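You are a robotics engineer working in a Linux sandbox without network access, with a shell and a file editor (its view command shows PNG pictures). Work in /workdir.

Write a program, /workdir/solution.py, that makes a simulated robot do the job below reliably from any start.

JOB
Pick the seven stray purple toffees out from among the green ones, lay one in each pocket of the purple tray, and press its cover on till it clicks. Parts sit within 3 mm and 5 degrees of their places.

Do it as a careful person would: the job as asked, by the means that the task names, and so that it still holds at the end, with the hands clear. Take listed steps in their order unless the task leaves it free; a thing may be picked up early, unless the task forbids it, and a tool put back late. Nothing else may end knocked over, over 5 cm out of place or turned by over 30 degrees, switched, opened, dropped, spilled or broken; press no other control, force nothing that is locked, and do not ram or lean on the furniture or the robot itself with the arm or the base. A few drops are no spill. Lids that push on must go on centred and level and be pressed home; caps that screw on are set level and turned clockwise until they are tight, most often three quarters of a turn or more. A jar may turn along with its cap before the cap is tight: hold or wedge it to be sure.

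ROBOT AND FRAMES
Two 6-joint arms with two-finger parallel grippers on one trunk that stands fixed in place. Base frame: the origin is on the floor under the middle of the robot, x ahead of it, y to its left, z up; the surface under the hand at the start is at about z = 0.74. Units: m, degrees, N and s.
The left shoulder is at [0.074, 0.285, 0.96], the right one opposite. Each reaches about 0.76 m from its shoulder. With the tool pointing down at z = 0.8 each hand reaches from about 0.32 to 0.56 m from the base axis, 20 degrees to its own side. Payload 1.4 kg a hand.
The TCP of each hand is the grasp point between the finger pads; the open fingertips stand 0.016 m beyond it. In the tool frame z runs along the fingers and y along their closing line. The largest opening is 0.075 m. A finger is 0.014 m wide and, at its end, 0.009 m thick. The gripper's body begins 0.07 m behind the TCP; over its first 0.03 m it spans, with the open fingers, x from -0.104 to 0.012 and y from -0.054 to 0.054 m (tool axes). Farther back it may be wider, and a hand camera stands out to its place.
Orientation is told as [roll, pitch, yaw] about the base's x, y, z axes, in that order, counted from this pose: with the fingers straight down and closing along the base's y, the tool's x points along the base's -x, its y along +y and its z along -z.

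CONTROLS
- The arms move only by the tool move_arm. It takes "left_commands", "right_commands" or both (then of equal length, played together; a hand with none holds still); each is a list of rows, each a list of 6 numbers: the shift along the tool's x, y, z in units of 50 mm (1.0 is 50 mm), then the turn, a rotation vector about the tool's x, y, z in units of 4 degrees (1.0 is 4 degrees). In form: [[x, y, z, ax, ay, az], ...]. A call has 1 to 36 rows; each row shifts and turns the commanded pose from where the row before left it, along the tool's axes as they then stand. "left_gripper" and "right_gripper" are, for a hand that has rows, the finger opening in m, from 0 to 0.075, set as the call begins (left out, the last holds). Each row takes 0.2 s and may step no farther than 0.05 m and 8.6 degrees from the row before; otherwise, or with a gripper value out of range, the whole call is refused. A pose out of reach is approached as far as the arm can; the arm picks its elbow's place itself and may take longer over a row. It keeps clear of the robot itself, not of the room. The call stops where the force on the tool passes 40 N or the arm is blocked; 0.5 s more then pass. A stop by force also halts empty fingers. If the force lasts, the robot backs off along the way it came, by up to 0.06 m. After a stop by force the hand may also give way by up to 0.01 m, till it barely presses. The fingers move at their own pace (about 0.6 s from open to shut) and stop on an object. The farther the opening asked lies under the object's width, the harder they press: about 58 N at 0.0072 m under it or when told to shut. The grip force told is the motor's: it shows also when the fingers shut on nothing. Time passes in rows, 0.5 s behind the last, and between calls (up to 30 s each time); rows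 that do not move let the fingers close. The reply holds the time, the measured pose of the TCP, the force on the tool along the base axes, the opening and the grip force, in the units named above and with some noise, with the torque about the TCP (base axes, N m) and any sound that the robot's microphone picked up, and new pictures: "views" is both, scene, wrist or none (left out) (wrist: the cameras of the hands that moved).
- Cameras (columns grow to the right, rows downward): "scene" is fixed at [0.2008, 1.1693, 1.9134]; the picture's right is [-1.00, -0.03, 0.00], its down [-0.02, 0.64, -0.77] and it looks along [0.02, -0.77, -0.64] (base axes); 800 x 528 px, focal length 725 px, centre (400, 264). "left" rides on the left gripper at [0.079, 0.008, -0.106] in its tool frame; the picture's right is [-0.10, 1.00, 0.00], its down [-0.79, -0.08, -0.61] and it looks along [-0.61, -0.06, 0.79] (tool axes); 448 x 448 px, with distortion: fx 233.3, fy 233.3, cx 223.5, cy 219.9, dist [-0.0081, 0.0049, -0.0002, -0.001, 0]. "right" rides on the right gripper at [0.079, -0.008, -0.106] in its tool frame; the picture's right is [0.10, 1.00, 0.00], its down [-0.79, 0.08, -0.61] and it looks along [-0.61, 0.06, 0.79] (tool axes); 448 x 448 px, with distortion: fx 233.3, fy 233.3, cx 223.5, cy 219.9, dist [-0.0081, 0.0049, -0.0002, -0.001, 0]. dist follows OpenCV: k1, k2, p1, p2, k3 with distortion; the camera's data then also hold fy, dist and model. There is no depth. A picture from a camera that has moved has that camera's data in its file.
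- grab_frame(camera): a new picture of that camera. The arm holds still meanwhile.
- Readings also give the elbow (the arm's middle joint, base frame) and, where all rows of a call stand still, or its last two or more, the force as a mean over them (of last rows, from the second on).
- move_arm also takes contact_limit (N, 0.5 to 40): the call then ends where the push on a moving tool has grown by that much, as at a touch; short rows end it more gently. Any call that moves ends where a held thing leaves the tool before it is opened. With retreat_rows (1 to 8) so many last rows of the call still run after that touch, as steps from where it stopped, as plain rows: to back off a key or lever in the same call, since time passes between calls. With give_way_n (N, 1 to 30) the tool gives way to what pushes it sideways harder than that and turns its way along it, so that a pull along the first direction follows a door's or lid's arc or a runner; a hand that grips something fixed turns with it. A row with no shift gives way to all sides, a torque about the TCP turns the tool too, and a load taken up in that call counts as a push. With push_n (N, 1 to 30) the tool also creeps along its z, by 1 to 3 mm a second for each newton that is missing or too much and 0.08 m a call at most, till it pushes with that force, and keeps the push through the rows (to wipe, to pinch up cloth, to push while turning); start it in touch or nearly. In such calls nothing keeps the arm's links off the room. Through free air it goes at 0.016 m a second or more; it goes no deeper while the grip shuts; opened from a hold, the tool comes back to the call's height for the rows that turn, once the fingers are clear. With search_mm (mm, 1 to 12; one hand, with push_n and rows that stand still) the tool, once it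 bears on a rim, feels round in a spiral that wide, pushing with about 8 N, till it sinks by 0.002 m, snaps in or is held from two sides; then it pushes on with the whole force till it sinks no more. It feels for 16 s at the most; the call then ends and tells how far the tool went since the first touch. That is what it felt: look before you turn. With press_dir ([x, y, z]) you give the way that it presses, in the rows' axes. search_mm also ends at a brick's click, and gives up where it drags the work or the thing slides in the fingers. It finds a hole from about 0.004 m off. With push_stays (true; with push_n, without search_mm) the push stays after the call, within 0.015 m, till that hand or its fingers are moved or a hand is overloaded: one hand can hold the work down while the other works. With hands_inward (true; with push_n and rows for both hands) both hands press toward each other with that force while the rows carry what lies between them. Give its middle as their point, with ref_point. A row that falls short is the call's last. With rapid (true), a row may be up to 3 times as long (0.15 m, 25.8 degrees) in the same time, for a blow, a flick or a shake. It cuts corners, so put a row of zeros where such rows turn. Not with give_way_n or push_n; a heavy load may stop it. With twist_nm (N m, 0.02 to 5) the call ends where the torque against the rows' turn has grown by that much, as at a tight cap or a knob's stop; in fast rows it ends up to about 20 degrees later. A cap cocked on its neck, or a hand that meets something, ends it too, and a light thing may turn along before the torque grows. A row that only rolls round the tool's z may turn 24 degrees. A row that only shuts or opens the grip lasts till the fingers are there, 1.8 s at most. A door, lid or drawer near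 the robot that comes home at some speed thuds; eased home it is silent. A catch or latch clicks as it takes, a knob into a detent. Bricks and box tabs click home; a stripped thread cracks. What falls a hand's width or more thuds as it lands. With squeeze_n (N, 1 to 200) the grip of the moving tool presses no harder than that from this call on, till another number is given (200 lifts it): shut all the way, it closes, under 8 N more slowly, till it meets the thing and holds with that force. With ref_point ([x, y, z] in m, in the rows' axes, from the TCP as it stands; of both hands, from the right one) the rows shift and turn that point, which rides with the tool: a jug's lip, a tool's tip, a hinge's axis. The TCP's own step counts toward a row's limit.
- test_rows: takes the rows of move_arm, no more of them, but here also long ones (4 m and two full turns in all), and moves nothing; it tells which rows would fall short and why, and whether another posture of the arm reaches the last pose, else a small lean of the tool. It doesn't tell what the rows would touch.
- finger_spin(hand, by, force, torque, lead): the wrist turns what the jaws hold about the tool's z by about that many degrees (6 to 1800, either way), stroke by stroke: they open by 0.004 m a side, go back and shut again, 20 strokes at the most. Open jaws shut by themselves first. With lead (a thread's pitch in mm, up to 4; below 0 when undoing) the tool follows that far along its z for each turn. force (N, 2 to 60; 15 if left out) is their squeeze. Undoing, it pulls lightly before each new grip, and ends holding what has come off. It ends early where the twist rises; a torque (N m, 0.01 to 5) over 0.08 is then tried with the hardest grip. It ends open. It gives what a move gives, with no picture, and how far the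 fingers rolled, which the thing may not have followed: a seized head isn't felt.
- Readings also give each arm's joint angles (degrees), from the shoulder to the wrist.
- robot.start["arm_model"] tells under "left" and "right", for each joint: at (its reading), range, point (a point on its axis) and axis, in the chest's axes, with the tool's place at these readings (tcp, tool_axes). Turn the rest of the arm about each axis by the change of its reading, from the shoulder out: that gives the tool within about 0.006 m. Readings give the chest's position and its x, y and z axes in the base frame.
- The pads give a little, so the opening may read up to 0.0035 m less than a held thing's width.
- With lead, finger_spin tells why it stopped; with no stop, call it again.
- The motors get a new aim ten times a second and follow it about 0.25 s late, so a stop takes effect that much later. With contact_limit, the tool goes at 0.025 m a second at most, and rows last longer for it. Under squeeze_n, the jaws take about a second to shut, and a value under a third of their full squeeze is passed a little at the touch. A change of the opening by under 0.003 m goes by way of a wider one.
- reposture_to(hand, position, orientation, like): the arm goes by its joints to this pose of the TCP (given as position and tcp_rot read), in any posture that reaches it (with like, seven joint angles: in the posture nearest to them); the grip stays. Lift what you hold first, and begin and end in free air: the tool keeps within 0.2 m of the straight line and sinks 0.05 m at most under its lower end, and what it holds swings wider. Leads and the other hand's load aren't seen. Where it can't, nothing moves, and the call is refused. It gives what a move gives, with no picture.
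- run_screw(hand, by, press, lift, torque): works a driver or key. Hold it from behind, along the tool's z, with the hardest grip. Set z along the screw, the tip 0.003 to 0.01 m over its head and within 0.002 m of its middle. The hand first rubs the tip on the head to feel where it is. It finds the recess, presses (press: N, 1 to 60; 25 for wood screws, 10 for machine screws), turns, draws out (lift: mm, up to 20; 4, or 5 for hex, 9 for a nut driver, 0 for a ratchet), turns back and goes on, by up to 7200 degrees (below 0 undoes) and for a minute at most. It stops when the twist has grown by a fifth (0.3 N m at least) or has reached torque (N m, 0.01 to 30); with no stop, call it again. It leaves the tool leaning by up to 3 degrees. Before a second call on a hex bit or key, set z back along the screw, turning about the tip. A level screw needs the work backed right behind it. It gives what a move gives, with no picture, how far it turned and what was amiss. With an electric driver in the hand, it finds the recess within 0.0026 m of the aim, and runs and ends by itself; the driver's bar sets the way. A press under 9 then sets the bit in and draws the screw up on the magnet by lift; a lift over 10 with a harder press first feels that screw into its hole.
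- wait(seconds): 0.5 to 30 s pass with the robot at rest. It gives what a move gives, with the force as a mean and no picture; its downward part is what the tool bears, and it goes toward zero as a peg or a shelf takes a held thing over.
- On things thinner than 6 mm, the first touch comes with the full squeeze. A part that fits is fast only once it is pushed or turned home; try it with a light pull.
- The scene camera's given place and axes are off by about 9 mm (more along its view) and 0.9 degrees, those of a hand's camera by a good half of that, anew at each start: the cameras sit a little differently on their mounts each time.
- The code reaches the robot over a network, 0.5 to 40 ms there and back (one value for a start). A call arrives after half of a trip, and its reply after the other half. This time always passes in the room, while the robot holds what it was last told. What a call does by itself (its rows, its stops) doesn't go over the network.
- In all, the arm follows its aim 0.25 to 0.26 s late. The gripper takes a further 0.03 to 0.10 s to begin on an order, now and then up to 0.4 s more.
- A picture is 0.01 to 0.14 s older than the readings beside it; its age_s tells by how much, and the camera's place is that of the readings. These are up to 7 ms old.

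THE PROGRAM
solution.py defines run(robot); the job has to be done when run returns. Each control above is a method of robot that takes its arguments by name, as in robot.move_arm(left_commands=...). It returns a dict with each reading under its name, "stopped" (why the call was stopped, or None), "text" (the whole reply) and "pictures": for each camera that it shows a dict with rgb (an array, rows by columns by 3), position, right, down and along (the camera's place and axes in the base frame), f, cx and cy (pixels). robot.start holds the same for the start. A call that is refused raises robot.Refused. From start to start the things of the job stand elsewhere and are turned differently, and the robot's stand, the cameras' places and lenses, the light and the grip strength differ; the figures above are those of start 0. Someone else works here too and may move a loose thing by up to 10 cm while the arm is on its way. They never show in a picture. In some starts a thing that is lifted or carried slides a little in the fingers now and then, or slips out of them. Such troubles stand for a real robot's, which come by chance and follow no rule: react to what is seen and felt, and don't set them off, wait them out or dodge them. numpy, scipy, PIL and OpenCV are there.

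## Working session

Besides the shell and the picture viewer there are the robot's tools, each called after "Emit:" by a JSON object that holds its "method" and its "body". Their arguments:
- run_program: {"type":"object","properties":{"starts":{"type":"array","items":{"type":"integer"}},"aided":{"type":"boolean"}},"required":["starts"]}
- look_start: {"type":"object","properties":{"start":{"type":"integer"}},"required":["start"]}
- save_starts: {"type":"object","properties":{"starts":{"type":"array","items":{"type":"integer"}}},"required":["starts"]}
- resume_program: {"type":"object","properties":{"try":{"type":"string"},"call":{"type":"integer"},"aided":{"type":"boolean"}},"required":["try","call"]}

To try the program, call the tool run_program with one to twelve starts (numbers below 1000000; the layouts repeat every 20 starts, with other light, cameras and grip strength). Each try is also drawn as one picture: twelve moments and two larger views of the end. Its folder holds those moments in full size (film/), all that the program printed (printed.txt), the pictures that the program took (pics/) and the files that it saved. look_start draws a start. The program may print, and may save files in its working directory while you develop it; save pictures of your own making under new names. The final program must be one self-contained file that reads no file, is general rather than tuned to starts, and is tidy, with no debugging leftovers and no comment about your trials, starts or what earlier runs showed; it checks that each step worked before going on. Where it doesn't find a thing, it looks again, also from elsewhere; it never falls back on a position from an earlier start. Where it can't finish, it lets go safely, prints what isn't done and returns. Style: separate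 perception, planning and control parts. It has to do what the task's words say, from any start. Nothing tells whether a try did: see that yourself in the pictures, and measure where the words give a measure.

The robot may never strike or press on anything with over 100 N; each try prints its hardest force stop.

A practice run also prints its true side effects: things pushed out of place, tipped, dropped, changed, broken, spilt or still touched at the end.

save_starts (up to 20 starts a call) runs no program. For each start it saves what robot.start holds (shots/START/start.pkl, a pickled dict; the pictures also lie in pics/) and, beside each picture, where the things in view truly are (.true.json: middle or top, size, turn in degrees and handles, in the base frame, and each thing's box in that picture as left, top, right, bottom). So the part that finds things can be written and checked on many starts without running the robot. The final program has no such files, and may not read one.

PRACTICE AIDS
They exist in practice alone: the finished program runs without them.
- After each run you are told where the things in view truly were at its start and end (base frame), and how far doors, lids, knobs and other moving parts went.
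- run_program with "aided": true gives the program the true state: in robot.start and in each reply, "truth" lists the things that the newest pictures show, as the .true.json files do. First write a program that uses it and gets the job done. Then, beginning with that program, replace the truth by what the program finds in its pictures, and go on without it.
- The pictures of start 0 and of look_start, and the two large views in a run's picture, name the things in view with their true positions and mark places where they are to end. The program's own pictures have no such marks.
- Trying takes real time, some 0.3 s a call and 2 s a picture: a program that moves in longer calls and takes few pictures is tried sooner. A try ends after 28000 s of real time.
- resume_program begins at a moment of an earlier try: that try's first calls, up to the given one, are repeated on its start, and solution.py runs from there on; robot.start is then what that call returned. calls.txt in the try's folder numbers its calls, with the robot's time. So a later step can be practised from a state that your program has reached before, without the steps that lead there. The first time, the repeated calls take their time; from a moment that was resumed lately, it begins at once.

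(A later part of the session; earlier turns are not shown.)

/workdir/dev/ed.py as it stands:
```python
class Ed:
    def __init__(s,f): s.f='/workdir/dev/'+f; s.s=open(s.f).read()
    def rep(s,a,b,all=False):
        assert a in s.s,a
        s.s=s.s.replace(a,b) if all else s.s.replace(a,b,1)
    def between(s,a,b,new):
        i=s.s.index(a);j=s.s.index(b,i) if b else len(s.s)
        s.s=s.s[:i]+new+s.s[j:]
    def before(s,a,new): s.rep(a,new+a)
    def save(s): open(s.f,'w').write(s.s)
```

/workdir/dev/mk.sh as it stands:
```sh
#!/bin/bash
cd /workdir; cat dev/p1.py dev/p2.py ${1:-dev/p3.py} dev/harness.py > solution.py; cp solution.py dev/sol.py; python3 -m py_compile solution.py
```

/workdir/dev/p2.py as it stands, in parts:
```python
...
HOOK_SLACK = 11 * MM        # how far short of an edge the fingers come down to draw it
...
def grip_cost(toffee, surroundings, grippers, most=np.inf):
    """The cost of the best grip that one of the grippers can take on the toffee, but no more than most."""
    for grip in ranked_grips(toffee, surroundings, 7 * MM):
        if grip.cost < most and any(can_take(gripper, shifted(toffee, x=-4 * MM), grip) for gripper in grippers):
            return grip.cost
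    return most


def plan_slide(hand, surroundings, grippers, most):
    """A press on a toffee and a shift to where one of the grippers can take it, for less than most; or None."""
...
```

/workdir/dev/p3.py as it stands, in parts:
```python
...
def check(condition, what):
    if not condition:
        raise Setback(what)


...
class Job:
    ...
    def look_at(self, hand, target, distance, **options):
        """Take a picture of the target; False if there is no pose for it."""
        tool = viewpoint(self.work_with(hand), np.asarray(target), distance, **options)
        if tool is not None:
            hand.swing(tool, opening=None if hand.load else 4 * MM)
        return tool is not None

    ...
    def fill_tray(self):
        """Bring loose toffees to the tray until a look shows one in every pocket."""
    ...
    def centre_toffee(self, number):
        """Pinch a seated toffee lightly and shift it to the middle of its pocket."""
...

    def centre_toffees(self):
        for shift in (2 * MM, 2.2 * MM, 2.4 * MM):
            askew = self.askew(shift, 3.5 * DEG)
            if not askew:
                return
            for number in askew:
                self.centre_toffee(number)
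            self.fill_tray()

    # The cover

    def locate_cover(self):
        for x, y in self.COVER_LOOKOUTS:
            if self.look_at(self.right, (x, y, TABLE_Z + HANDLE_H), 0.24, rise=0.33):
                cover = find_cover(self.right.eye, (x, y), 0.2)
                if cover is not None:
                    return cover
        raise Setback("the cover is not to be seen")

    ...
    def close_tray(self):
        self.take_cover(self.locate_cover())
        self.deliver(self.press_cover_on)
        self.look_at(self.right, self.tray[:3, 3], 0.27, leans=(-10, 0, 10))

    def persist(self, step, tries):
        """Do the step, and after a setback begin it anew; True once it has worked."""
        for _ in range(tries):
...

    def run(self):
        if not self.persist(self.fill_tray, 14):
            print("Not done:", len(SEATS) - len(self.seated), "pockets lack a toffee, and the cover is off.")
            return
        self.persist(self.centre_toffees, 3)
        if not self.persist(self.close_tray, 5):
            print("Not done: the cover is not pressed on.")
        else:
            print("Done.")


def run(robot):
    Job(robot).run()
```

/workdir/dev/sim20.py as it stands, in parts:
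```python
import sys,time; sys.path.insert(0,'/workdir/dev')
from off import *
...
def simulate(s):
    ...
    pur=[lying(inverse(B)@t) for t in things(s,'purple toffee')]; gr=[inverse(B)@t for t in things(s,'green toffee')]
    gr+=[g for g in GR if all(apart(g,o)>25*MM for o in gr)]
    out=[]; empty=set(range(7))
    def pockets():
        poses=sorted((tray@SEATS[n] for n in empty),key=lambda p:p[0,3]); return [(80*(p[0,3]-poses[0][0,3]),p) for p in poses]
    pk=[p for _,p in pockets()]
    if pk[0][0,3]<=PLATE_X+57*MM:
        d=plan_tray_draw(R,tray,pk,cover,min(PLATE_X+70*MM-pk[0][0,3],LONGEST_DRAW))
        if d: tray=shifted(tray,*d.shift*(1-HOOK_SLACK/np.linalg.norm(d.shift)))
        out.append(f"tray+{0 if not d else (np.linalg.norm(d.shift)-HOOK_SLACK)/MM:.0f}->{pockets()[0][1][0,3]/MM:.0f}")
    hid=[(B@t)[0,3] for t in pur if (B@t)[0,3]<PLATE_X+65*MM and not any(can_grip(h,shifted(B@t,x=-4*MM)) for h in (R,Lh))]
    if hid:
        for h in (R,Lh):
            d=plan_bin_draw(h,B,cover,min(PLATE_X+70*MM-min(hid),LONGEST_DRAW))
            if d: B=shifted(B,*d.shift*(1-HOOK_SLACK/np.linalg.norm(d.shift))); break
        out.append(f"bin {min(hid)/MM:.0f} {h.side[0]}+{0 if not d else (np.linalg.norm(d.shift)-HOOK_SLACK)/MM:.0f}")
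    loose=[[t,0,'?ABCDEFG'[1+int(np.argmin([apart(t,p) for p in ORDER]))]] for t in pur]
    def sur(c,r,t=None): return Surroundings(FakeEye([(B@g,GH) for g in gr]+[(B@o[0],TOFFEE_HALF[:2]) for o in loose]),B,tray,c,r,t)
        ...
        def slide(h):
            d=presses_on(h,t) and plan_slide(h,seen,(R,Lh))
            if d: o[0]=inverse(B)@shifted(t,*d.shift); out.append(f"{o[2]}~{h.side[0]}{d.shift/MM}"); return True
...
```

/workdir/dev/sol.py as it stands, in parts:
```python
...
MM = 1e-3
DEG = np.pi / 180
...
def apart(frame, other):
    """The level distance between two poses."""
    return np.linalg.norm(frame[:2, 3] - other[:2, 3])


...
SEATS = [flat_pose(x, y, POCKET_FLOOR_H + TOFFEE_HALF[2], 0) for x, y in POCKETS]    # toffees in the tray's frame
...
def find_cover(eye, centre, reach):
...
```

```bash
cd /workdir; cat > tmp/edit3.py <<'EOF'
import sys; sys.path.insert(0,'/workdir/dev')
from ed import Ed
e=Ed('p3.py')
e.between('    def centre_toffees(self):','    # The cover','''    def centre_toffees(self):
        for shift in (2 * MM, 2.2 * MM, 2.4 * MM):
            self.fill_tray()
            askew = self.askew(shift, 3.5 * DEG)
            if not askew:
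                return
            for number in askew:
                self.centre_toffee(number)
        self.fill_tray()

''')
e.rep('''        self.look_at(self.right, self.tray[:3, 3], 0.27, leans=(-10, 0, 10))
''','''        self.look_at(self.right, self.tray[:3, 3], 0.27, leans=(-10, 0, 10))
        cover = find_cover(self.right.eye, self.tray[:3, 3], 0.02)
        check(apart(self.locate_cover() if cover is None else cover, self.tray) < 20 * MM, "the cover has come off")
''')
e.between('    def run(self):','def run(robot):','''    def run(self):
        if not (self.persist(self.fill_tray, 14) and (self.persist(self.centre_toffees, 3) or self.persist(self.fill_tray, 4))):
            print("Not done:", len(SEATS) - len(self.seated), "pockets lack a toffee, and the cover is off.")
        elif not self.persist(self.close_tray, 6):
            print("Not done: the cover is not pressed on.")
        else:
            print("Done.")


''')
e.save()
e=Ed('sim20.py')
e.rep("*d.shift*(1-HOOK_SLACK/np.linalg.norm(d.shift))","*d.shift",all=True)
e.rep("(np.linalg.norm(d.shift)-HOOK_SLACK)","np.linalg.norm(d.shift)",all=True)
e.rep("plan_slide(h,seen,(R,Lh))","plan_slide(h,seen,(R,Lh),np.inf if turn%3==0 else grip_cost(t,seen,(R,Lh)))")
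e.save()
EOF
python3 tmp/edit3.py && dev/mk.sh; (time python3 dev/sim20.py 0 1 2 3 4 5 6 7 8 9) > tmp/s1.txt 2>&1 & (cd /workdir; sleep 3; time python3 dev/sim20.py 10 11 12 13 14 15 16 17 18 19) 2>&1; wait; cat /workdir/tmp/s1.txt
```

```text
10 tray+37->226 G8(l-15 t-9 w38) E12(l-10 t14 w38) F14(l-5 t-9 w38) D9(l8 t0 w42) B14(l-5 t14 w42) C>L8(l-10 t0 w42) C4(l-15 t0 w38) A>L7(l-10 t0 w42) A4(l-15 t0 w38) | cover (-8, 0.034) 
11 G8(l-10 t-9 w38) E11(l-10 t14 w38) F13(l-10 t-9 w38) D10(l8 t0 w42) B6(l-10 t14 w42) A1(l-10 t0 w42) C13(l24 t0 w42) | cover (6, 0.034) 
12 G8(l-10 t-9 w38) E11(l-10 t14 w38) D8(l8 t0 w42) B7(l-5 t14 w42) F14(l8 t-9 w42) A15(l16 t0 w42) C>L11(l-10 t0 w42) C4(l-10 t0 w38) | cover (-8, 0.034) 
13 tray+37->232 bin 188 r+37 G9(l-15 t-9 w38) E11(l-10 t14 w38) D8(l8 t0 w42) F15(l-0 t-9 w38) B7(l-5 t14 w42) A14(l16 t0 w42) C>L9(l-10 t0 w42) C5(l-15 t0 w38) | cover (-8, 0.034) 
14 tray+16->235 G9(l-10 t-14 w38) E11(l-10 t14 w38) D8(l8 t0 w42) F9(l-5 t-9 w38) B7(l-10 t14 w42) C13(l24 t0 w42) A4(l8 t0 w42) | cover (-8, 0.034) 
15 G9(l-10 t-14 w38) E11(l-10 t14 w38) D10(l8 t0 w42) F15(l8 t-9 w38) B13(l-0 t14 w42) C>L8(l-10 t0 w42) C3(l-5 t5 w42) A>L6(l-5 t0 w42) A2(l-10 t0 w42) | cover (-8, 0.034) 
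16 tray+19->221 bin 217 r+18 G9(l-15 t-9 w38) E13(l-15 t14 w38) D9(l8 t0 w42) F15(l-0 t-9 w38) B9(l-10 t14 w42) A13(l16 t0 w42) C>L10(l-10 t0 w42) C5(l-15 t0 w38) | cover (-8, 0.034) 
17 tray+20->219 bin 205 r+30 G11(l-15 t-9 w38) E11(l-15 t14 w38) D9(l8 t0 w42) F15(l-0 t-9 w38) B12(l-5 t14 w42) C>L17(l-10 t0 w42) C9(l-15 t-9 w42) A>L16(l-10 t0 w42) A10(l-15 t-9 w42) | cover (-8, 0.034) 
18 tray+18->235 G8(l-10 t-9 w38) E11(l-10 t14 w38) D8(l8 t0 w42) F16(l8 t-9 w42) B15(l8 t14 w42) C>L11(l-10 t0 w42) C5(l-10 t-9 w42) A>L10(l-10 t0 w42) A5(l-10 t-9 w42) | cover (-8, 0.034) 
19 tray+30->234 G10(l-15 t-9 w38) E12(l-5 t14 w38) F14(l8 t-9 w38) D9(l8 t0 w42) B19(l16 t14 w42) C>L7(l-10 t0 w42) C4(l-5 t5 w42) A>L7(l-10 t0 w42) A4(l-5 t5 w42) | cover (-8, 0.034) 

real	3m2.726s
user	2m54.898s
sys	0m5.316s
0 tray+18->235 bin 201 r+34 G8(l-10 t-9 w38) E11(l-10 t14 w38) F11(l-5 t-9 w38) D7(l8 t0 w42) B8(l-10 t-14 w38) C12(l24 t0 w42) A8(l-15 t0 w42) | cover (-8, 0.034) 
1 tray+20->235 E11(l-10 t14 w38) G9(l-15 t-9 w38) B8(l-5 t14 w42) D10(l8 t0 w42) F15(l8 t-9 w42) A13(l16 t0 w42) C>L3(l-10 t0 w42) C0(l-10 t0 w42) | cover (-8, 0.034) 
2 G8(l-15 t-9 w38) E11(l-10 t14 w38) D9(l8 t0 w42) F14(l-0 t-9 w38) B13(l-0 t14 w42) C>L12(l-10 t0 w42) C5(l-15 t0 w38) A>L11(l-10 t0 w42) A5(l-15 t0 w38) | cover (-8, 0.034) 
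3 tray+32->235 G7(l-10 t-9 w38) E11(l-10 t14 w38) F14(l-10 t-9 w38) D9(l8 t0 w42) B6(l-10 t14 w42) C13(l24 t0 w42) A3(l-0 t0 w42) | cover (-8, 0.034) 
4 tray+37->235 G10(l-10 t-14 w38) E11(l-10 t14 w38) D8(l8 t0 w42) F15(l-0 t-9 w38) B7(l-5 t14 w42) A14(l16 t0 w42) C>L11(l-10 t0 w42) C5(l-10 t-9 w42) | cover (-8, 0.034) 
5 tray+37->230 G10(l-10 t-14 w38) E11(l-10 t14 w38) D9(l8 t0 w42) F15(l8 t-9 w38) B10(l-5 t14 w42) C19(l24 t0 w42) A>L6(l-10 t0 w42) A2(l-10 t0 w42) | cover (-8, 0.034) 
6 tray+37->234 G9(l-10 t-9 w38) E11(l-10 t14 w38) D9(l8 t0 w42) B15(l8 t14 w42) F19(l16 t-9 w42) A>L8(l-5 t0 w42) A5(l-10 t-9 w42) C>L9(l-10 t0 w42) C5(l-10 t-9 w42) | cover (-8, 0.034) 
7 G8(l-10 t-9 w38) F9(l-5 t-9 w38) E11(l-10 t14 w38) D3(l8 t0 w42) C13(l24 t0 w42) B7(l-10 t14 w42) A1(l-10 t0 w42) | cover (18, 0.034) 
8 tray+32->235 G9(l-15 t-9 w38) E11(l-10 t14 w38) F14(l-0 t-9 w38) D9(l8 t0 w42) B15(l8 t14 w42) C>L10(l-10 t0 w42) C4(l-5 t-5 w42) A>L9(l-10 t0 w42) A4(l-5 t-5 w42) | cover (-8, 0.034) 
9 tray+37->234 G8(l-10 t-9 w38) E11(l-10 t14 w38) D9(l8 t0 w42) F15(l8 t-9 w38) B15(l8 t14 w42) C>L9(l-10 t0 w42) C4(l-15 t0 w38) A>L8(l-10 t0 w42) A4(l-15 t0 w38) | cover (-8, 0.034) 

real	2m28.448s
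user	2m23.952s
sys	0m3.729s
```

Emit:
{"method": "run_program", "body": {"starts": [1,2,23,25,28,9,10,11,13,14,17,19]}}

```text
start 1: the program ran to its end; ended at 745 s after 592 calls; force stops 0; side effects: none; picture: runs/021_start1/film.png
truly, at the start (base frame, m): tasting tray middle [0.253, -0.243, 0.747], turned -88.0 degrees; purple toffee middle [0.249, 0.159, 0.752], turned 159.0 degrees; purple toffee middle [0.212, 0.017, 0.752], turned 155.0 degrees; purple toffee middle [0.35, 0.177, 0.752], turned -24.0 degrees; purple toffee middle [0.314, 0.084, 0.752], turned 121.0 degrees; purple toffee middle [0.287, -0.052, 0.752], turned -96.0 degrees; purple toffee middle [0.405, 0.118, 0.752], turned -4.0 degrees; purple toffee middle [0.396, 0.005, 0.752], turned 170.0 degrees; tray cover middle [0.461, -0.261, 0.765], turned -79.0 degrees; stand post middle [0.293, 0.375, 0.795], turned -90.0 degrees; lollipop sign middle [0.385, 0.34, 0.807], turned -90.0 degrees; stand post middle [0.293, 0.305, 0.795], turned -90.0 degrees; parts holder middle [0.338, 0.34, 0.75], turned -90.0 degrees; stand base middle [0.318, 0.565, 0.753], turned -90.0 degrees; stand shelf middle [0.193, 0.565, 0.749], turned -90.0 degrees; green toffee middle [0.276, 0.209, 0.752], turned -102.0 degrees
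truly, at the end (base frame, m): tasting tray middle [0.283, -0.243, 0.747], turned -88.0 degrees; purple toffee middle [0.319, -0.242, 0.754], turned 93.0 degrees; purple toffee middle [0.248, -0.222, 0.754], turned 89.0 degrees; purple toffee middle [0.248, -0.266, 0.754], turned -88.0 degrees; purple toffee middle [0.32, -0.285, 0.754], turned 92.0 degrees; purple toffee middle [0.251, -0.311, 0.754], turned -88.0 degrees; purple toffee middle [0.318, -0.196, 0.754], turned -86.0 degrees; purple toffee middle [0.246, -0.179, 0.754], turned 90.0 degrees; tray cover middle [0.283, -0.243, 0.771], turned -88.0 degrees; green toffee middle [0.367, -0.088, 0.752], turned -107.0 degrees; green toffee middle [0.38, -0.05, 0.752], turned 85.0 degrees; green toffee middle [0.206, -0.046, 0.752], turned 86.0 degrees; green toffee middle [0.301, 0.0, 0.752], turned -100.0 degrees; green toffee middle [0.321, 0.032, 0.752], turned 80.0 degrees; low sweet bin middle [0.317, 0.061, 0.765], turned -103.0 degrees; green toffee middle [0.242, 0.057, 0.752], turned -119.0 degrees
Done.

start 2: the program ran to its end; ended at 1090 s after 823 calls; force stops 7, the hardest at 40 N; side effects: none; picture: runs/021_start2/film.png
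truly, at the start (base frame, m): tasting tray middle [0.268, -0.294, 0.747], turned -89.0 degrees; purple toffee middle [0.244, 0.125, 0.752], turned 176.0 degrees; purple toffee middle [0.25, -0.022, 0.752], turned 172.0 degrees; purple toffee middle [0.335, 0.171, 0.752], turned -7.0 degrees; purple toffee middle [0.327, 0.072, 0.752], turned 138.0 degrees; purple toffee middle [0.341, -0.066, 0.752], turned -79.0 degrees; purple toffee middle [0.405, 0.131, 0.752], turned 13.0 degrees; purple toffee middle [0.429, 0.02, 0.752], turned -173.0 degrees; tray cover middle [0.507, -0.297, 0.765], turned 129.0 degrees; stand post middle [0.293, 0.375, 0.795], turned -90.0 degrees; lollipop sign middle [0.385, 0.34, 0.807], turned -90.0 degrees; stand post middle [0.293, 0.305, 0.795], turned -90.0 degrees; parts holder middle [0.338, 0.34, 0.75], turned -90.0 degrees; stand base middle [0.318, 0.565, 0.753], turned -90.0 degrees; green toffee middle [0.255, 0.181, 0.752], turned -85.0 degrees; stand shelf middle [0.193, 0.565, 0.749], turned -90.0 degrees
truly, at the end (base frame, m): tasting tray middle [0.263, -0.294, 0.747], turned -89.0 degrees; purple toffee middle [0.3, -0.293, 0.754], turned 91.0 degrees; purple toffee middle [0.227, -0.229, 0.754], turned 93.0 degrees; purple toffee middle [0.226, -0.317, 0.754], turned -90.0 degrees; purple toffee middle [0.299, -0.337, 0.754], turned 90.0 degrees; purple toffee middle [0.226, -0.271, 0.754], turned -90.0 degrees; purple toffee middle [0.228, -0.362, 0.754], turned 90.0 degrees; purple toffee middle [0.298, -0.25, 0.754], turned 91.0 degrees; tray cover middle [0.263, -0.294, 0.771], turned 91.0 degrees; lollipop sign middle [0.385, 0.34, 0.807], turned -90.0 degrees; stand post middle [0.293, 0.305, 0.795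], turned -90.0 degrees; parts holder middle [0.338, 0.34, 0.75], turned -90.0 degrees; green toffee middle [0.263, -0.085, 0.752], turned 103.0 degrees; green toffee middle [0.428, -0.077, 0.752], turned -90.0 degrees; green toffee middle [0.255, 0.18, 0.752], turned -85.0 degrees; green toffee middle [0.34, -0.013, 0.752], turned -83.0 degrees
Trying again: the tray has moved
Trying again: the tray has moved
Trying again: a toffee is gone
Trying again: a toffee is gone
Trying again: a toffee is gone
Trying again: the tray has moved
Trying again: a toffee is gone
Trying again: a toffee is gone
Trying again: a toffee is gone
Trying again: a toffee is gone
Trying again: a toffee is gone
Trying again: a toffee is gone
Trying again: a toffee is gone
Trying again: the hand won't settle
Trying again: the hand won't settle
Trying again: the hand won't settle
Done.

start 23: the program ran to its end; ended at 1682 s after 1416 calls; force stops 1, the hardest at 40 N; side effects: none; picture: runs/021_start23/film.png
truly, at the start (base frame, m): tasting tray middle [0.241, -0.348, 0.747], turned -88.0 degrees; purple toffee middle [0.252, 0.051, 0.752], turned 175.0 degrees; purple toffee middle [0.255, -0.096, 0.752], turned 171.0 degrees; purple toffee middle [0.344, 0.096, 0.752], turned -8.0 degrees; purple toffee middle [0.334, -0.003, 0.752], turned 137.0 degrees; purple toffee middle [0.346, -0.141, 0.752], turned -80.0 degrees; purple toffee middle [0.413, 0.055, 0.752], turned 12.0 degrees; purple toffee middle [0.435, -0.057, 0.752], turned -174.0 degrees; tray cover middle [0.511, -0.36, 0.765], turned 128.0 degrees; stand post middle [0.293, 0.275, 0.795], turned -90.0 degrees; lollipop sign middle [0.385, 0.24, 0.807], turned -90.0 degrees; stand post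 middle [0.293, 0.205, 0.795], turned -90.0 degrees; stand base middle [0.318, 0.465, 0.753], turned -90.0 degrees; parts holder middle [0.338, 0.24, 0.75], turned -90.0 degrees; stand shelf middle [0.193, 0.465, 0.749], turned -90.0 degrees; green toffee middle [0.267, -0.158, 0.752], turned 102.0 degrees
truly, at the end (base frame, m): tasting tray middle [0.271, -0.347, 0.747], turned -89.0 degrees; purple toffee middle [0.234, -0.281, 0.754], turned 93.0 degrees; purple toffee middle [0.238, -0.415, 0.754], turned 90.0 degrees; purple toffee middle [0.333, 0.099, 0.752], turned -8.0 degrees; purple toffee middle [0.308, -0.39, 0.754], turned 90.0 degrees; purple toffee middle [0.235, -0.327, 0.754], turned -88.0 degrees; purple toffee middle [0.307, -0.346, 0.754], turned -89.0 degrees; purple toffee middle [0.236, -0.37, 0.754], turned 91.0 degrees; tray cover middle [0.511, -0.36, 0.765], turned 128.0 degrees; green toffee middle [0.328, 0.048, 0.752], turned -93.0 degrees; green toffee middle [0.26, 0.107, 0.752], turned -86.0 degrees; green toffee middle [0.42, 0.109, 0.752], turned 94.0 degrees; stand post middle [0.293, 0.205, 0.795], turned -90.0 degrees; low sweet bin middle [0.344, -0.024, 0.765], turned -87.0 degrees; green toffee middle [0.256, 0.0, 0.752], turned 80.0 degrees; green toffee middle [0.412, 0.002, 0.752], turned -74.0 degrees
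Trying again: no empty pocket is within reach
Trying again: the tray has moved
Trying again: the tray has moved
Trying again: the hand won't settle over the pocket
Trying again: the tray has moved
Trying again: the hand won't settle over the pocket
Trying again: the hand won't settle over the pocket
Trying again: the tray has moved
Trying again: the hand won't settle over the pocket
Trying again: the hand won't settle over the pocket
Trying again: the tray has moved
Trying again: the tray has moved
Trying again: the hand won't settle over the pocket
Trying again: the tray has moved
Trying again: the hand won't settle over the pocket
Trying again: the hand won't settle over the pocket
Trying again: the tray has moved
Trying again: the hand won't settle over the pocket
Trying again: the hand won't settle over the pocket
Trying again: the tray has moved
Trying again: the tray has moved
Trying again: the hand won't settle over the pocket
Trying again: the tray has moved
Trying again: the tray has moved
Trying again: the hand won't settle over the pocket
Trying again: the tray has moved
Trying again: the hand won't settle over the pocket
Trying again: the hand won't settle over the pocket
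Trying again: the tray has moved
Trying again: the tray has moved
Trying again: the hand won't settle over the pocket
Trying again: the hand won't settle over the pocket
Trying again: the hand won't settle over the pocket
Trying again: the hand won't settle over the pocket
Trying again: the hand won't settle over the pocket
Trying again: the hand won't settle over the pocket
Trying again: the hand won't settle over the pocket
Trying again: the tray has moved
Trying again: the tray has moved
Trying again: the hand won't settle over the pocket
Trying again: the tray has moved
Trying again: the hand won't settle over the pocket
Not done: 1 pockets lack a toffee, and the cover is off.

start 25: the program ran to its end; ended at 511 s after 420 calls; force stops 0; side effects: none; picture: runs/021_start25/film.png
truly, at the start (base frame, m): tasting tray middle [0.242, -0.296, 0.747], turned -79.0 degrees; purple toffee middle [0.231, 0.143, 0.752], turned 176.0 degrees; purple toffee middle [0.235, -0.004, 0.752], turned 172.0 degrees; purple toffee middle [0.322, 0.189, 0.752], turned -7.0 degrees; purple toffee middle [0.313, 0.09, 0.752], turned 138.0 degrees; purple toffee middle [0.326, -0.048, 0.752], turned -79.0 degrees; purple toffee middle [0.392, 0.149, 0.752], turned 13.0 degrees; purple toffee middle [0.415, 0.037, 0.752], turned -173.0 degrees; tray cover middle [0.538, -0.272, 0.765], turned -20.0 degrees; green toffee middle [0.252, 0.044, 0.752], turned -102.0 degrees; green toffee middle [0.326, 0.005, 0.752], turned -83.0 degrees; green toffee middle [0.335, 0.042, 0.752], turned 97.0 degrees; green toffee middle [0.235, 0.093, 0.752], turned 81.0 degrees; low sweet bin middle [0.324, 0.069, 0.765], turned -86.0 degrees; green toffee middle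 [0.247, -0.066, 0.752], turned 103.0 degrees; green toffee middle [0.306, 0.141, 0.752], turned -92.0 degrees
truly, at the end (base frame, m): tasting tray middle [0.292, -0.286, 0.747], turned -79.0 degrees; purple toffee middle [0.268, -0.358, 0.754], turned 101.0 degrees; purple toffee middle [0.244, -0.227, 0.754], turned 101.0 degrees; purple toffee middle [0.337, -0.322, 0.754], turned -81.0 degrees; purple toffee middle [0.319, -0.236, 0.754], turned 99.0 degrees; purple toffee middle [0.251, -0.271, 0.754], turned -80.0 degrees; purple toffee middle [0.262, -0.313, 0.754], turned -79.0 degrees; purple toffee middle [0.326, -0.28, 0.754], turned 98.0 degrees; tray cover middle [0.292, -0.286, 0.771], turned 101.0 degrees; stand post middle [0.293, 0.375, 0.795], turned -90.0 degrees; lollipop sign middle [0.385, 0.34, 0.807], turned -90.0 degrees; stand post middle [0.293, 0.305, 0.795], turned -90.0 degrees; parts holder middle [0.338, 0.34, 0.75], turned -90.0 degrees; green toffee middle [0.246, -0.068, 0.752], turned 103.0 degrees; green toffee middle [0.412, -0.062, 0.752], turned -90.0 degrees; stand base middle [0.318, 0.565, 0.753], turned -90.0 degrees
Done.

start 28: the program ran to its end; ended at 640 s after 509 calls; force stops 0; side effects: none; picture: runs/021_start28/film.png
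truly, at the start (base frame, m): tasting tray middle [0.25, -0.301, 0.747], turned -80.0 degrees; purple toffee middle [0.303, 0.105, 0.752], turned 172.0 degrees; purple toffee middle [0.297, -0.041, 0.752], turned 168.0 degrees; purple toffee middle [0.397, 0.145, 0.752], turned -11.0 degrees; purple toffee middle [0.382, 0.046, 0.752], turned 134.0 degrees; purple toffee middle [0.385, -0.092, 0.752], turned -83.0 degrees; purple toffee middle [0.464, 0.099, 0.752], turned 9.0 degrees; purple toffee middle [0.479, -0.014, 0.752], turned -177.0 degrees; tray cover middle [0.513, -0.289, 0.765], turned 28.0 degrees; green toffee middle [0.317, 0.004, 0.752], turned -106.0 degrees; green toffee middle [0.304, 0.054, 0.752], turned 77.0 degrees; low sweet bin middle [0.39, 0.025, 0.765], turned -90.0 degrees; green toffee middle [0.4, -0.003, 0.752], turned 93.0 degrees; green toffee middle [0.388, -0.039, 0.752], turned -87.0 degrees; green toffee middle [0.304, -0.105, 0.752], turned 99.0 degrees; green toffee middle [0.378, 0.098, 0.752], turned -96.0 degrees
truly, at the end (base frame, m): tasting tray middle [0.287, -0.295, 0.747], turned -80.0 degrees; purple toffee middle [0.324, -0.289, 0.754], turned 100.0 degrees; purple toffee middle [0.24, -0.236, 0.754], turned 100.0 degrees; purple toffee middle [0.249, -0.281, 0.754], turned -80.0 degrees; purple toffee middle [0.316, -0.246, 0.754], turned 99.0 degrees; purple toffee middle [0.256, -0.324, 0.754], turned -80.0 degrees; purple toffee middle [0.262, -0.367, 0.754], turned -77.0 degrees; purple toffee middle [0.331, -0.333, 0.754], turned 100.0 degrees; tray cover middle [0.287, -0.295, 0.771], turned -80.0 degrees; stand post middle [0.293, 0.375, 0.795], turned -90.0 degrees; lollipop sign middle [0.385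, 0.34, 0.807], turned -90.0 degrees; stand post middle [0.293, 0.305, 0.795], turned -90.0 degrees; green toffee middle [0.303, -0.103, 0.752], turned 98.0 degrees; parts holder middle [0.338, 0.34, 0.75], turned -90.0 degrees; green toffee middle [0.469, -0.11, 0.752], turned -95.0 degrees; green toffee middle [0.387, -0.038, 0.752], turned -88.0 degrees
Done.

start 9: the program ran to its end; ended at 922 s after 735 calls; force stops 0; side effects: none; picture: runs/021_start9/film.png
truly, at the start (base frame, m): tasting tray middle [0.238, -0.232, 0.747], turned -94.0 degrees; purple toffee middle [0.287, 0.138, 0.752], turned 172.0 degrees; purple toffee middle [0.283, -0.009, 0.752], turned 168.0 degrees; purple toffee middle [0.381, 0.178, 0.752], turned -11.0 degrees; purple toffee middle [0.366, 0.079, 0.752], turned 134.0 degrees; purple toffee middle [0.371, -0.059, 0.752], turned -83.0 degrees; purple toffee middle [0.448, 0.133, 0.752], turned 9.0 degrees; purple toffee middle [0.465, 0.02, 0.752], turned -177.0 degrees; tray cover middle [0.504, -0.283, 0.765], turned -58.0 degrees; stand post middle [0.293, 0.375, 0.795], turned -90.0 degrees; lollipop sign middle [0.385, 0.34, 0.807], turned -90.0 degrees; stand post middle [0.293, 0.305, 0.795], turned -90.0 degrees; parts holder middle [0.338, 0.34, 0.75], turned -90.0 degrees; stand base middle [0.318, 0.565, 0.753], turned -90.0 degrees; stand shelf middle [0.193, 0.565, 0.749], turned -90.0 degrees; green toffee middle [0.291, -0.072, 0.752], turned 99.0 degrees
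truly, at the end (base frame, m): tasting tray middle [0.284, -0.235, 0.747], turned -94.0 degrees; purple toffee middle [0.323, -0.194, 0.754], turned 88.0 degrees; purple toffee middle [0.247, -0.253, 0.754], turned 86.0 degrees; purple toffee middle [0.243, -0.298, 0.754], turned 85.0 degrees; purple toffee middle [0.316, -0.282, 0.754], turned 84.0 degrees; purple toffee middle [0.32, -0.239, 0.754], turned 86.0 degrees; purple toffee middle [0.251, -0.165, 0.754], turned -94.0 degrees; purple toffee middle [0.249, -0.211, 0.754], turned 87.0 degrees; tray cover middle [0.284, -0.235, 0.771], turned -94.0 degrees; stand post middle [0.293, 0.375, 0.795], turned -90.0 degrees; green toffee middle [0.291, -0.072, 0.752], turned 99.0 degrees; lollipop sign middle [0.385, 0.34, 0.807], turned -90.0 degrees; stand post middle [0.293, 0.305, 0.795], turned -90.0 degrees; green toffee middle [0.456, -0.077, 0.752], turned -95.0 degrees; parts holder middle [0.338, 0.34, 0.75], turned -90.0 degrees; green toffee middle [0.374, -0.005, 0.752], turned -88.0 degrees
Done.

start 10: the program ran to its end; ended at 1020 s after 824 calls; force stops 0; side effects: none; picture: runs/021_start10/film.png
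truly, at the start (base frame, m): tasting tray middle [0.23, -0.278, 0.747], turned -94.0 degrees; purple toffee middle [0.248, 0.109, 0.752], turned 178.0 degrees; purple toffee middle [0.259, -0.037, 0.752], turned 174.0 degrees; purple toffee middle [0.338, 0.159, 0.752], turned -5.0 degrees; purple toffee middle [0.333, 0.059, 0.752], turned 140.0 degrees; purple toffee middle [0.351, -0.078, 0.752], turned -77.0 degrees; purple toffee middle [0.409, 0.121, 0.752], turned 15.0 degrees; purple toffee middle [0.437, 0.01, 0.752], turned -171.0 degrees; tray cover middle [0.527, -0.282, 0.765], turned 6.0 degrees; green toffee middle [0.274, 0.011, 0.752], turned -100.0 degrees; green toffee middle [0.255, 0.059, 0.752], turned 83.0 degrees; green toffee middle [0.349, -0.025, 0.752], turned -81.0 degrees; green toffee middle [0.357, 0.012, 0.752], turned 99.0 degrees; low sweet bin middle [0.344, 0.039, 0.765], turned -84.0 degrees; green toffee middle [0.273, -0.099, 0.752], turned 105.0 degrees; green toffee middle [0.324, 0.11, 0.752], turned -90.0 degrees
truly, at the end (base frame, m): tasting tray middle [0.275, -0.28, 0.747], turned -95.0 degrees; purple toffee middle [0.306, -0.327, 0.754], turned 86.0 degrees; purple toffee middle [0.245, -0.211, 0.754], turned 85.0 degrees; purple toffee middle [0.314, -0.24, 0.754], turned -95.0 degrees; purple toffee middle [0.312, -0.284, 0.754], turned 85.0 degrees; purple toffee middle [0.242, -0.256, 0.754], turned -95.0 degrees; purple toffee middle [0.237, -0.3, 0.754], turned 84.0 degrees; purple toffee middle [0.232, -0.344, 0.754], turned -94.0 degrees; tray cover middle [0.275, -0.28, 0.771], turned -95.0 degrees; stand post middle [0.293, 0.305, 0.795], turned -90.0 degrees; green toffee middle [0.274, -0.099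, 0.752], turned 105.0 degrees; green toffee middle [0.439, -0.087, 0.752], turned -88.0 degrees; green toffee middle [0.349, -0.025, 0.752], turned -81.0 degrees; green toffee middle [0.44, -0.046, 0.752], turned 104.0 degrees; green toffee middle [0.274, 0.01, 0.752], turned -100.0 degrees; green toffee middle [0.358, 0.012, 0.752], turned 99.0 degrees
Trying again: a toffee is gone
Trying again: the hand won't settle over the pocket
Trying again: the hand won't settle over the pocket
Trying again: the hand won't settle over the pocket
Trying again: the hand won't settle over the pocket
Trying again: the hand won't settle over the pocket
Trying again: the hand won't settle over the pocket
Trying again: a toffee is gone
Done.

start 11: the program ran to its end; ended at 396 s after 322 calls; force stops 0; side effects: none; picture: runs/021_start11/film.png
truly, at the start (base frame, m): tasting tray middle [0.277, -0.496, 0.747], turned -90.0 degrees; purple toffee middle [0.356, -0.102, 0.752], turned 162.0 degrees; purple toffee middle [0.325, -0.246, 0.752], turned 158.0 degrees; purple toffee middle [0.455, -0.079, 0.752], turned -21.0 degrees; purple toffee middle [0.423, -0.173, 0.752], turned 124.0 degrees; purple toffee middle [0.403, -0.31, 0.752], turned -93.0 degrees; purple toffee middle [0.514, -0.135, 0.752], turned -1.0 degrees; purple toffee middle [0.51, -0.249, 0.752], turned 173.0 degrees; tray cover middle [0.498, -0.56, 0.765], turned 108.0 degrees; stand post middle [0.343, 0.055, 0.795], turned -90.0 degrees; green toffee middle [0.322, -0.309, 0.752], turned 89.0 degrees; green toffee middle [0.38, -0.05, 0.752], turned -99.0 degrees; stand post middle [0.343, 0.125, 0.795], turned -90.0 degrees; green toffee middle [0.348, -0.152,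 0.752], turned 67.0 degrees; lollipop sign middle [0.435, 0.09, 0.807], turned -90.0 degrees; parts holder middle [0.388, 0.09, 0.75], turned -90.0 degrees
truly, at the end (base frame, m): tasting tray middle [0.277, -0.496, 0.747], turned -90.0 degrees; purple toffee middle [0.241, -0.562, 0.754], turned 89.0 degrees; purple toffee middle [0.241, -0.519, 0.754], turned 90.0 degrees; purple toffee middle [0.314, -0.54, 0.754], turned -90.0 degrees; purple toffee middle [0.312, -0.451, 0.754], turned 90.0 degrees; purple toffee middle [0.241, -0.43, 0.754], turned -89.0 degrees; purple toffee middle [0.313, -0.496, 0.754], turned 89.0 degrees; purple toffee middle [0.241, -0.473, 0.754], turned 90.0 degrees; tray cover middle [0.277, -0.496, 0.771], turned 90.0 degrees; green toffee middle [0.322, -0.309, 0.752], turned 89.0 degrees; stand shelf middle [0.243, 0.315, 0.749], turned -90.0 degrees; stand base middle [0.368, 0.315, 0.753], turned -90.0 degrees; green toffee middle [0.485, -0.343, 0.752], turned -104.0 degrees; green toffee middle [0.416, -0.258, 0.752], turned -97.0 degrees; green toffee middle [0.497, -0.304, 0.752], turned 88.0 degrees; stand post middle [0.343, 0.125, 0.795], turned -90.0 degrees
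Done.

start 13: the program ran to its end; ended at 843 s after 615 calls; force stops 0; side effects: none; picture: runs/021_start13/film.png
truly, at the start (base frame, m): tasting tray middle [0.246, -0.289, 0.747], turned -77.0 degrees; purple toffee middle [0.188, 0.124, 0.752], turned 177.0 degrees; purple toffee middle [0.195, -0.023, 0.752], turned 173.0 degrees; purple toffee middle [0.278, 0.172, 0.752], turned -6.0 degrees; purple toffee middle [0.272, 0.072, 0.752], turned 139.0 degrees; purple toffee middle [0.287, -0.065, 0.752], turned -78.0 degrees; purple toffee middle [0.349, 0.133, 0.752], turned 14.0 degrees; purple toffee middle [0.374, 0.021, 0.752], turned -172.0 degrees; tray cover middle [0.506, -0.282, 0.765], turned -42.0 degrees; green toffee middle [0.286, -0.012, 0.752], turned -82.0 degrees; green toffee middle [0.295, 0.025, 0.752], turned 98.0 degrees; low sweet bin middle [0.282, 0.052, 0.765], turned -85.0 degrees; green toffee middle [0.211, 0.025, 0.752], turned -101.0 degrees; green toffee middle [0.208, -0.085, 0.752], turned 104.0 degrees; green toffee middle [0.376, -0.036, 0.752], turned 103.0 degrees; green toffee middle [0.193, 0.073, 0.752], turned 82.0 degrees
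truly, at the end (base frame, m): tasting tray middle [0.288, -0.279, 0.747], turned -78.0 degrees; purple toffee middle [0.268, -0.352, 0.754], turned 102.0 degrees; purple toffee middle [0.249, -0.266, 0.754], turned 100.0 degrees; purple toffee middle [0.238, -0.221, 0.754], turned 102.0 degrees; purple toffee middle [0.314, -0.229, 0.754], turned 101.0 degrees; purple toffee middle [0.324, -0.271, 0.754], turned -79.0 degrees; purple toffee middle [0.333, -0.316, 0.754], turned -81.0 degrees; purple toffee middle [0.257, -0.309, 0.754], turned 100.0 degrees; tray cover middle [0.288, -0.279, 0.771], turned -78.0 degrees; green toffee middle [0.246, -0.08, 0.752], turned 103.0 degrees; green toffee middle [0.412, -0.073, 0.752], turned -90.0 degrees; green toffee middle [0.414, -0.032, 0.752], turned 102.0 degrees; green toffee middle [0.324, -0.008, 0.752], turned -83.0 degrees; green toffee middle [0.238, 0.185, 0.752], turned -85.0 degrees; green toffee middle [0.334, 0.029, 0.752], turned 97.0 degrees; green toffee middle [0.25, 0.03, 0.752], turned -102.0 degrees
Trying again: a toffee is gone
Trying again: the grip missed
Trying again: a toffee is gone
Trying again: a toffee is gone
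Trying again: a toffee is gone
Done.

start 14: the program ran to its end; ended at 561 s after 483 calls; force stops 0; side effects: none; picture: runs/021_start14/film.png
truly, at the start (base frame, m): tasting tray middle [0.267, -0.292, 0.747], turned -79.0 degrees; purple toffee middle [0.241, 0.098, 0.752], turned 172.0 degrees; purple toffee middle [0.235, -0.049, 0.752], turned 168.0 degrees; purple toffee middle [0.336, 0.137, 0.752], turned -11.0 degrees; purple toffee middle [0.32, 0.038, 0.752], turned 134.0 degrees; purple toffee middle [0.323, -0.1, 0.752], turned -83.0 degrees; purple toffee middle [0.402, 0.091, 0.752], turned 9.0 degrees; purple toffee middle [0.417, -0.022, 0.752], turned -177.0 degrees; tray cover middle [0.518, -0.296, 0.765], turned 40.0 degrees; green toffee middle [0.256, -0.003, 0.752], turned -106.0 degrees; green toffee middle [0.339, -0.011, 0.752], turned 93.0 degrees; low sweet bin middle [0.329, 0.017, 0.765], turned -90.0 degrees; green toffee middle [0.242, 0.047, 0.752], turned 77.0 degrees; green toffee middle [0.326, -0.047, 0.752], turned -87.0 degrees; green toffee middle [0.316, 0.09, 0.752], turned -96.0 degrees; green toffee middle [0.398, 0.038, 0.752], turned -77.0 degrees
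truly, at the end (base frame, m): tasting tray middle [0.296, -0.285, 0.747], turned -79.0 degrees; purple toffee middle [0.258, -0.269, 0.754], turned 101.0 degrees; purple toffee middle [0.247, -0.226, 0.754], turned 102.0 degrees; purple toffee middle [0.322, -0.233, 0.754], turned -79.0 degrees; purple toffee middle [0.275, -0.357, 0.754], turned 102.0 degrees; purple toffee middle [0.34, -0.323, 0.754], turned -79.0 degrees; purple toffee middle [0.332, -0.277, 0.754], turned -79.0 degrees; purple toffee middle [0.266, -0.312, 0.754], turned 101.0 degrees; tray cover middle [0.296, -0.285, 0.771], turned 101.0 degrees; stand post middle [0.293, 0.325, 0.795], turned -90.0 degrees; lollipop sign middle [0.385, 0.29, 0.807], turned -90.0 degrees; stand post middle [0.293, 0.255, 0.795], turned -90.0 degrees; green toffee middle [0.409, -0.119, 0.752], turned -94.0 degrees; green toffee middle [0.243, -0.112, 0.752], turned 99.0 degrees; parts holder middle [0.338, 0.29, 0.75], turned -90.0 degrees; green toffee middle [0.414, -0.079, 0.752], turned 98.0 degrees
Done.

start 17: the program ran to its end; ended at 736 s after 589 calls; force stops 0; side effects: none; picture: runs/021_start17/film.png
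truly, at the start (base frame, m): tasting tray middle [0.236, -0.256, 0.747], turned -91.0 degrees; purple toffee middle [0.205, 0.114, 0.752], turned 175.0 degrees; purple toffee middle [0.208, -0.033, 0.752], turned 171.0 degrees; purple toffee middle [0.296, 0.159, 0.752], turned -8.0 degrees; purple toffee middle [0.287, 0.059, 0.752], turned 137.0 degrees; purple toffee middle [0.298, -0.079, 0.752], turned -80.0 degrees; purple toffee middle [0.366, 0.117, 0.752], turned 12.0 degrees; purple toffee middle [0.388, 0.006, 0.752], turned -174.0 degrees; tray cover middle [0.459, -0.303, 0.765], turned -114.0 degrees; green toffee middle [0.308, 0.011, 0.752], turned 96.0 degrees; green toffee middle [0.298, -0.025, 0.752], turned -84.0 degrees; green toffee middle [0.225, 0.014, 0.752], turned -103.0 degrees; low sweet bin middle [0.297, 0.039, 0.765], turned -87.0 degrees; green toffee middle [0.208, 0.063, 0.752], turned 80.0 degrees; green toffee middle [0.28, 0.111, 0.752], turned -93.0 degrees; green toffee middle [0.364, 0.064, 0.752], turned -74.0 degrees
truly, at the end (base frame, m): tasting tray middle [0.274, -0.258, 0.747], turned -91.0 degrees; purple toffee middle [0.31, -0.215, 0.754], turned 90.0 degrees; purple toffee middle [0.236, -0.278, 0.754], turned 89.0 degrees; purple toffee middle [0.24, -0.193, 0.754], turned 88.0 degrees; purple toffee middle [0.31, -0.303, 0.754], turned 90.0 degrees; purple toffee middle [0.238, -0.323, 0.754], turned 88.0 degrees; purple toffee middle [0.31, -0.261, 0.754], turned -92.0 degrees; purple toffee middle [0.239, -0.236, 0.754], turned 87.0 degrees; tray cover middle [0.274, -0.258, 0.771], turned -91.0 degrees; green toffee middle [0.251, -0.098, 0.752], turned 103.0 degrees; lollipop sign middle [0.385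, 0.34, 0.807], turned -90.0 degrees; green toffee middle [0.417, -0.092, 0.752], turned -90.0 degrees; parts holder middle [0.338, 0.34, 0.75], turned -90.0 degrees; green toffee middle [0.329, -0.026, 0.752], turned -83.0 degrees; green toffee middle [0.419, -0.051, 0.752], turned 102.0 degrees; green toffee middle [0.339, 0.01, 0.752], turned 97.0 degrees
Trying again: the tray has moved
Trying again: the tray has moved
Done.

start 19: the program ran to its end; ended at 638 s after 538 calls; force stops 0; side effects: none; picture: runs/021_start19/film.png
truly, at the start (base frame, m): tasting tray middle [0.256, -0.275, 0.747], turned -104.0 degrees; purple toffee middle [0.313, 0.119, 0.752], turned 174.0 degrees; purple toffee middle [0.312, -0.028, 0.752], turned 170.0 degrees; purple toffee middle [0.406, 0.162, 0.752], turned -9.0 degrees; purple toffee middle [0.394, 0.062, 0.752], turned 136.0 degrees; purple toffee middle [0.402, -0.075, 0.752], turned -81.0 degrees; purple toffee middle [0.474, 0.119, 0.752], turned 11.0 degrees; purple toffee middle [0.493, 0.006, 0.752], turned -175.0 degrees; tray cover middle [0.5, -0.277, 0.765], turned 157.0 degrees; stand post middle [0.293, 0.375, 0.795], turned -90.0 degrees; lollipop sign middle [0.385, 0.34, 0.807], turned -90.0 degrees; stand post middle [0.293, 0.305, 0.795], turned -90.0 degrees; parts holder middle [0.338, 0.34, 0.75], turned -90.0 degrees; stand base middle [0.318, 0.565, 0.753], turned -90.0 degrees; stand shelf middle [0.193, 0.565, 0.749], turned -90.0 degrees; green toffee middle [0.322, -0.091, 0.752], turned 101.0 degrees
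truly, at the end (base frame, m): tasting tray middle [0.296, -0.286, 0.747], turned -104.0 degrees; purple toffee middle [0.277, -0.212, 0.754], turned 77.0 degrees; purple toffee middle [0.245, -0.343, 0.754], turned 76.0 degrees; purple toffee middle [0.341, -0.252, 0.754], turned -103.0 degrees; purple toffee middle [0.322, -0.338, 0.754], turned 78.0 degrees; purple toffee middle [0.257, -0.301, 0.754], turned -104.0 degrees; purple toffee middle [0.267, -0.257, 0.754], turned 75.0 degrees; purple toffee middle [0.332, -0.294, 0.754], turned 76.0 degrees; tray cover middle [0.296, -0.286, 0.771], turned -104.0 degrees; lollipop sign middle [0.385, 0.34, 0.807], turned -90.0 degrees; green toffee middle [0.322, -0.091, 0.752], turned 101.0 degrees; parts holder middle [0.338, 0.34, 0.75], turned -90.0 degrees; green toffee middle [0.488, -0.091, 0.752], turned -92.0 degrees; green toffee middle [0.403, -0.022, 0.752], turned -85.0 degrees; green toffee middle [0.492, -0.051, 0.752], turned 100.0 degrees; green toffee middle [0.327, 0.175, 0.752], turned -87.0 degrees
Trying again: the cover didn't click
Done.
```

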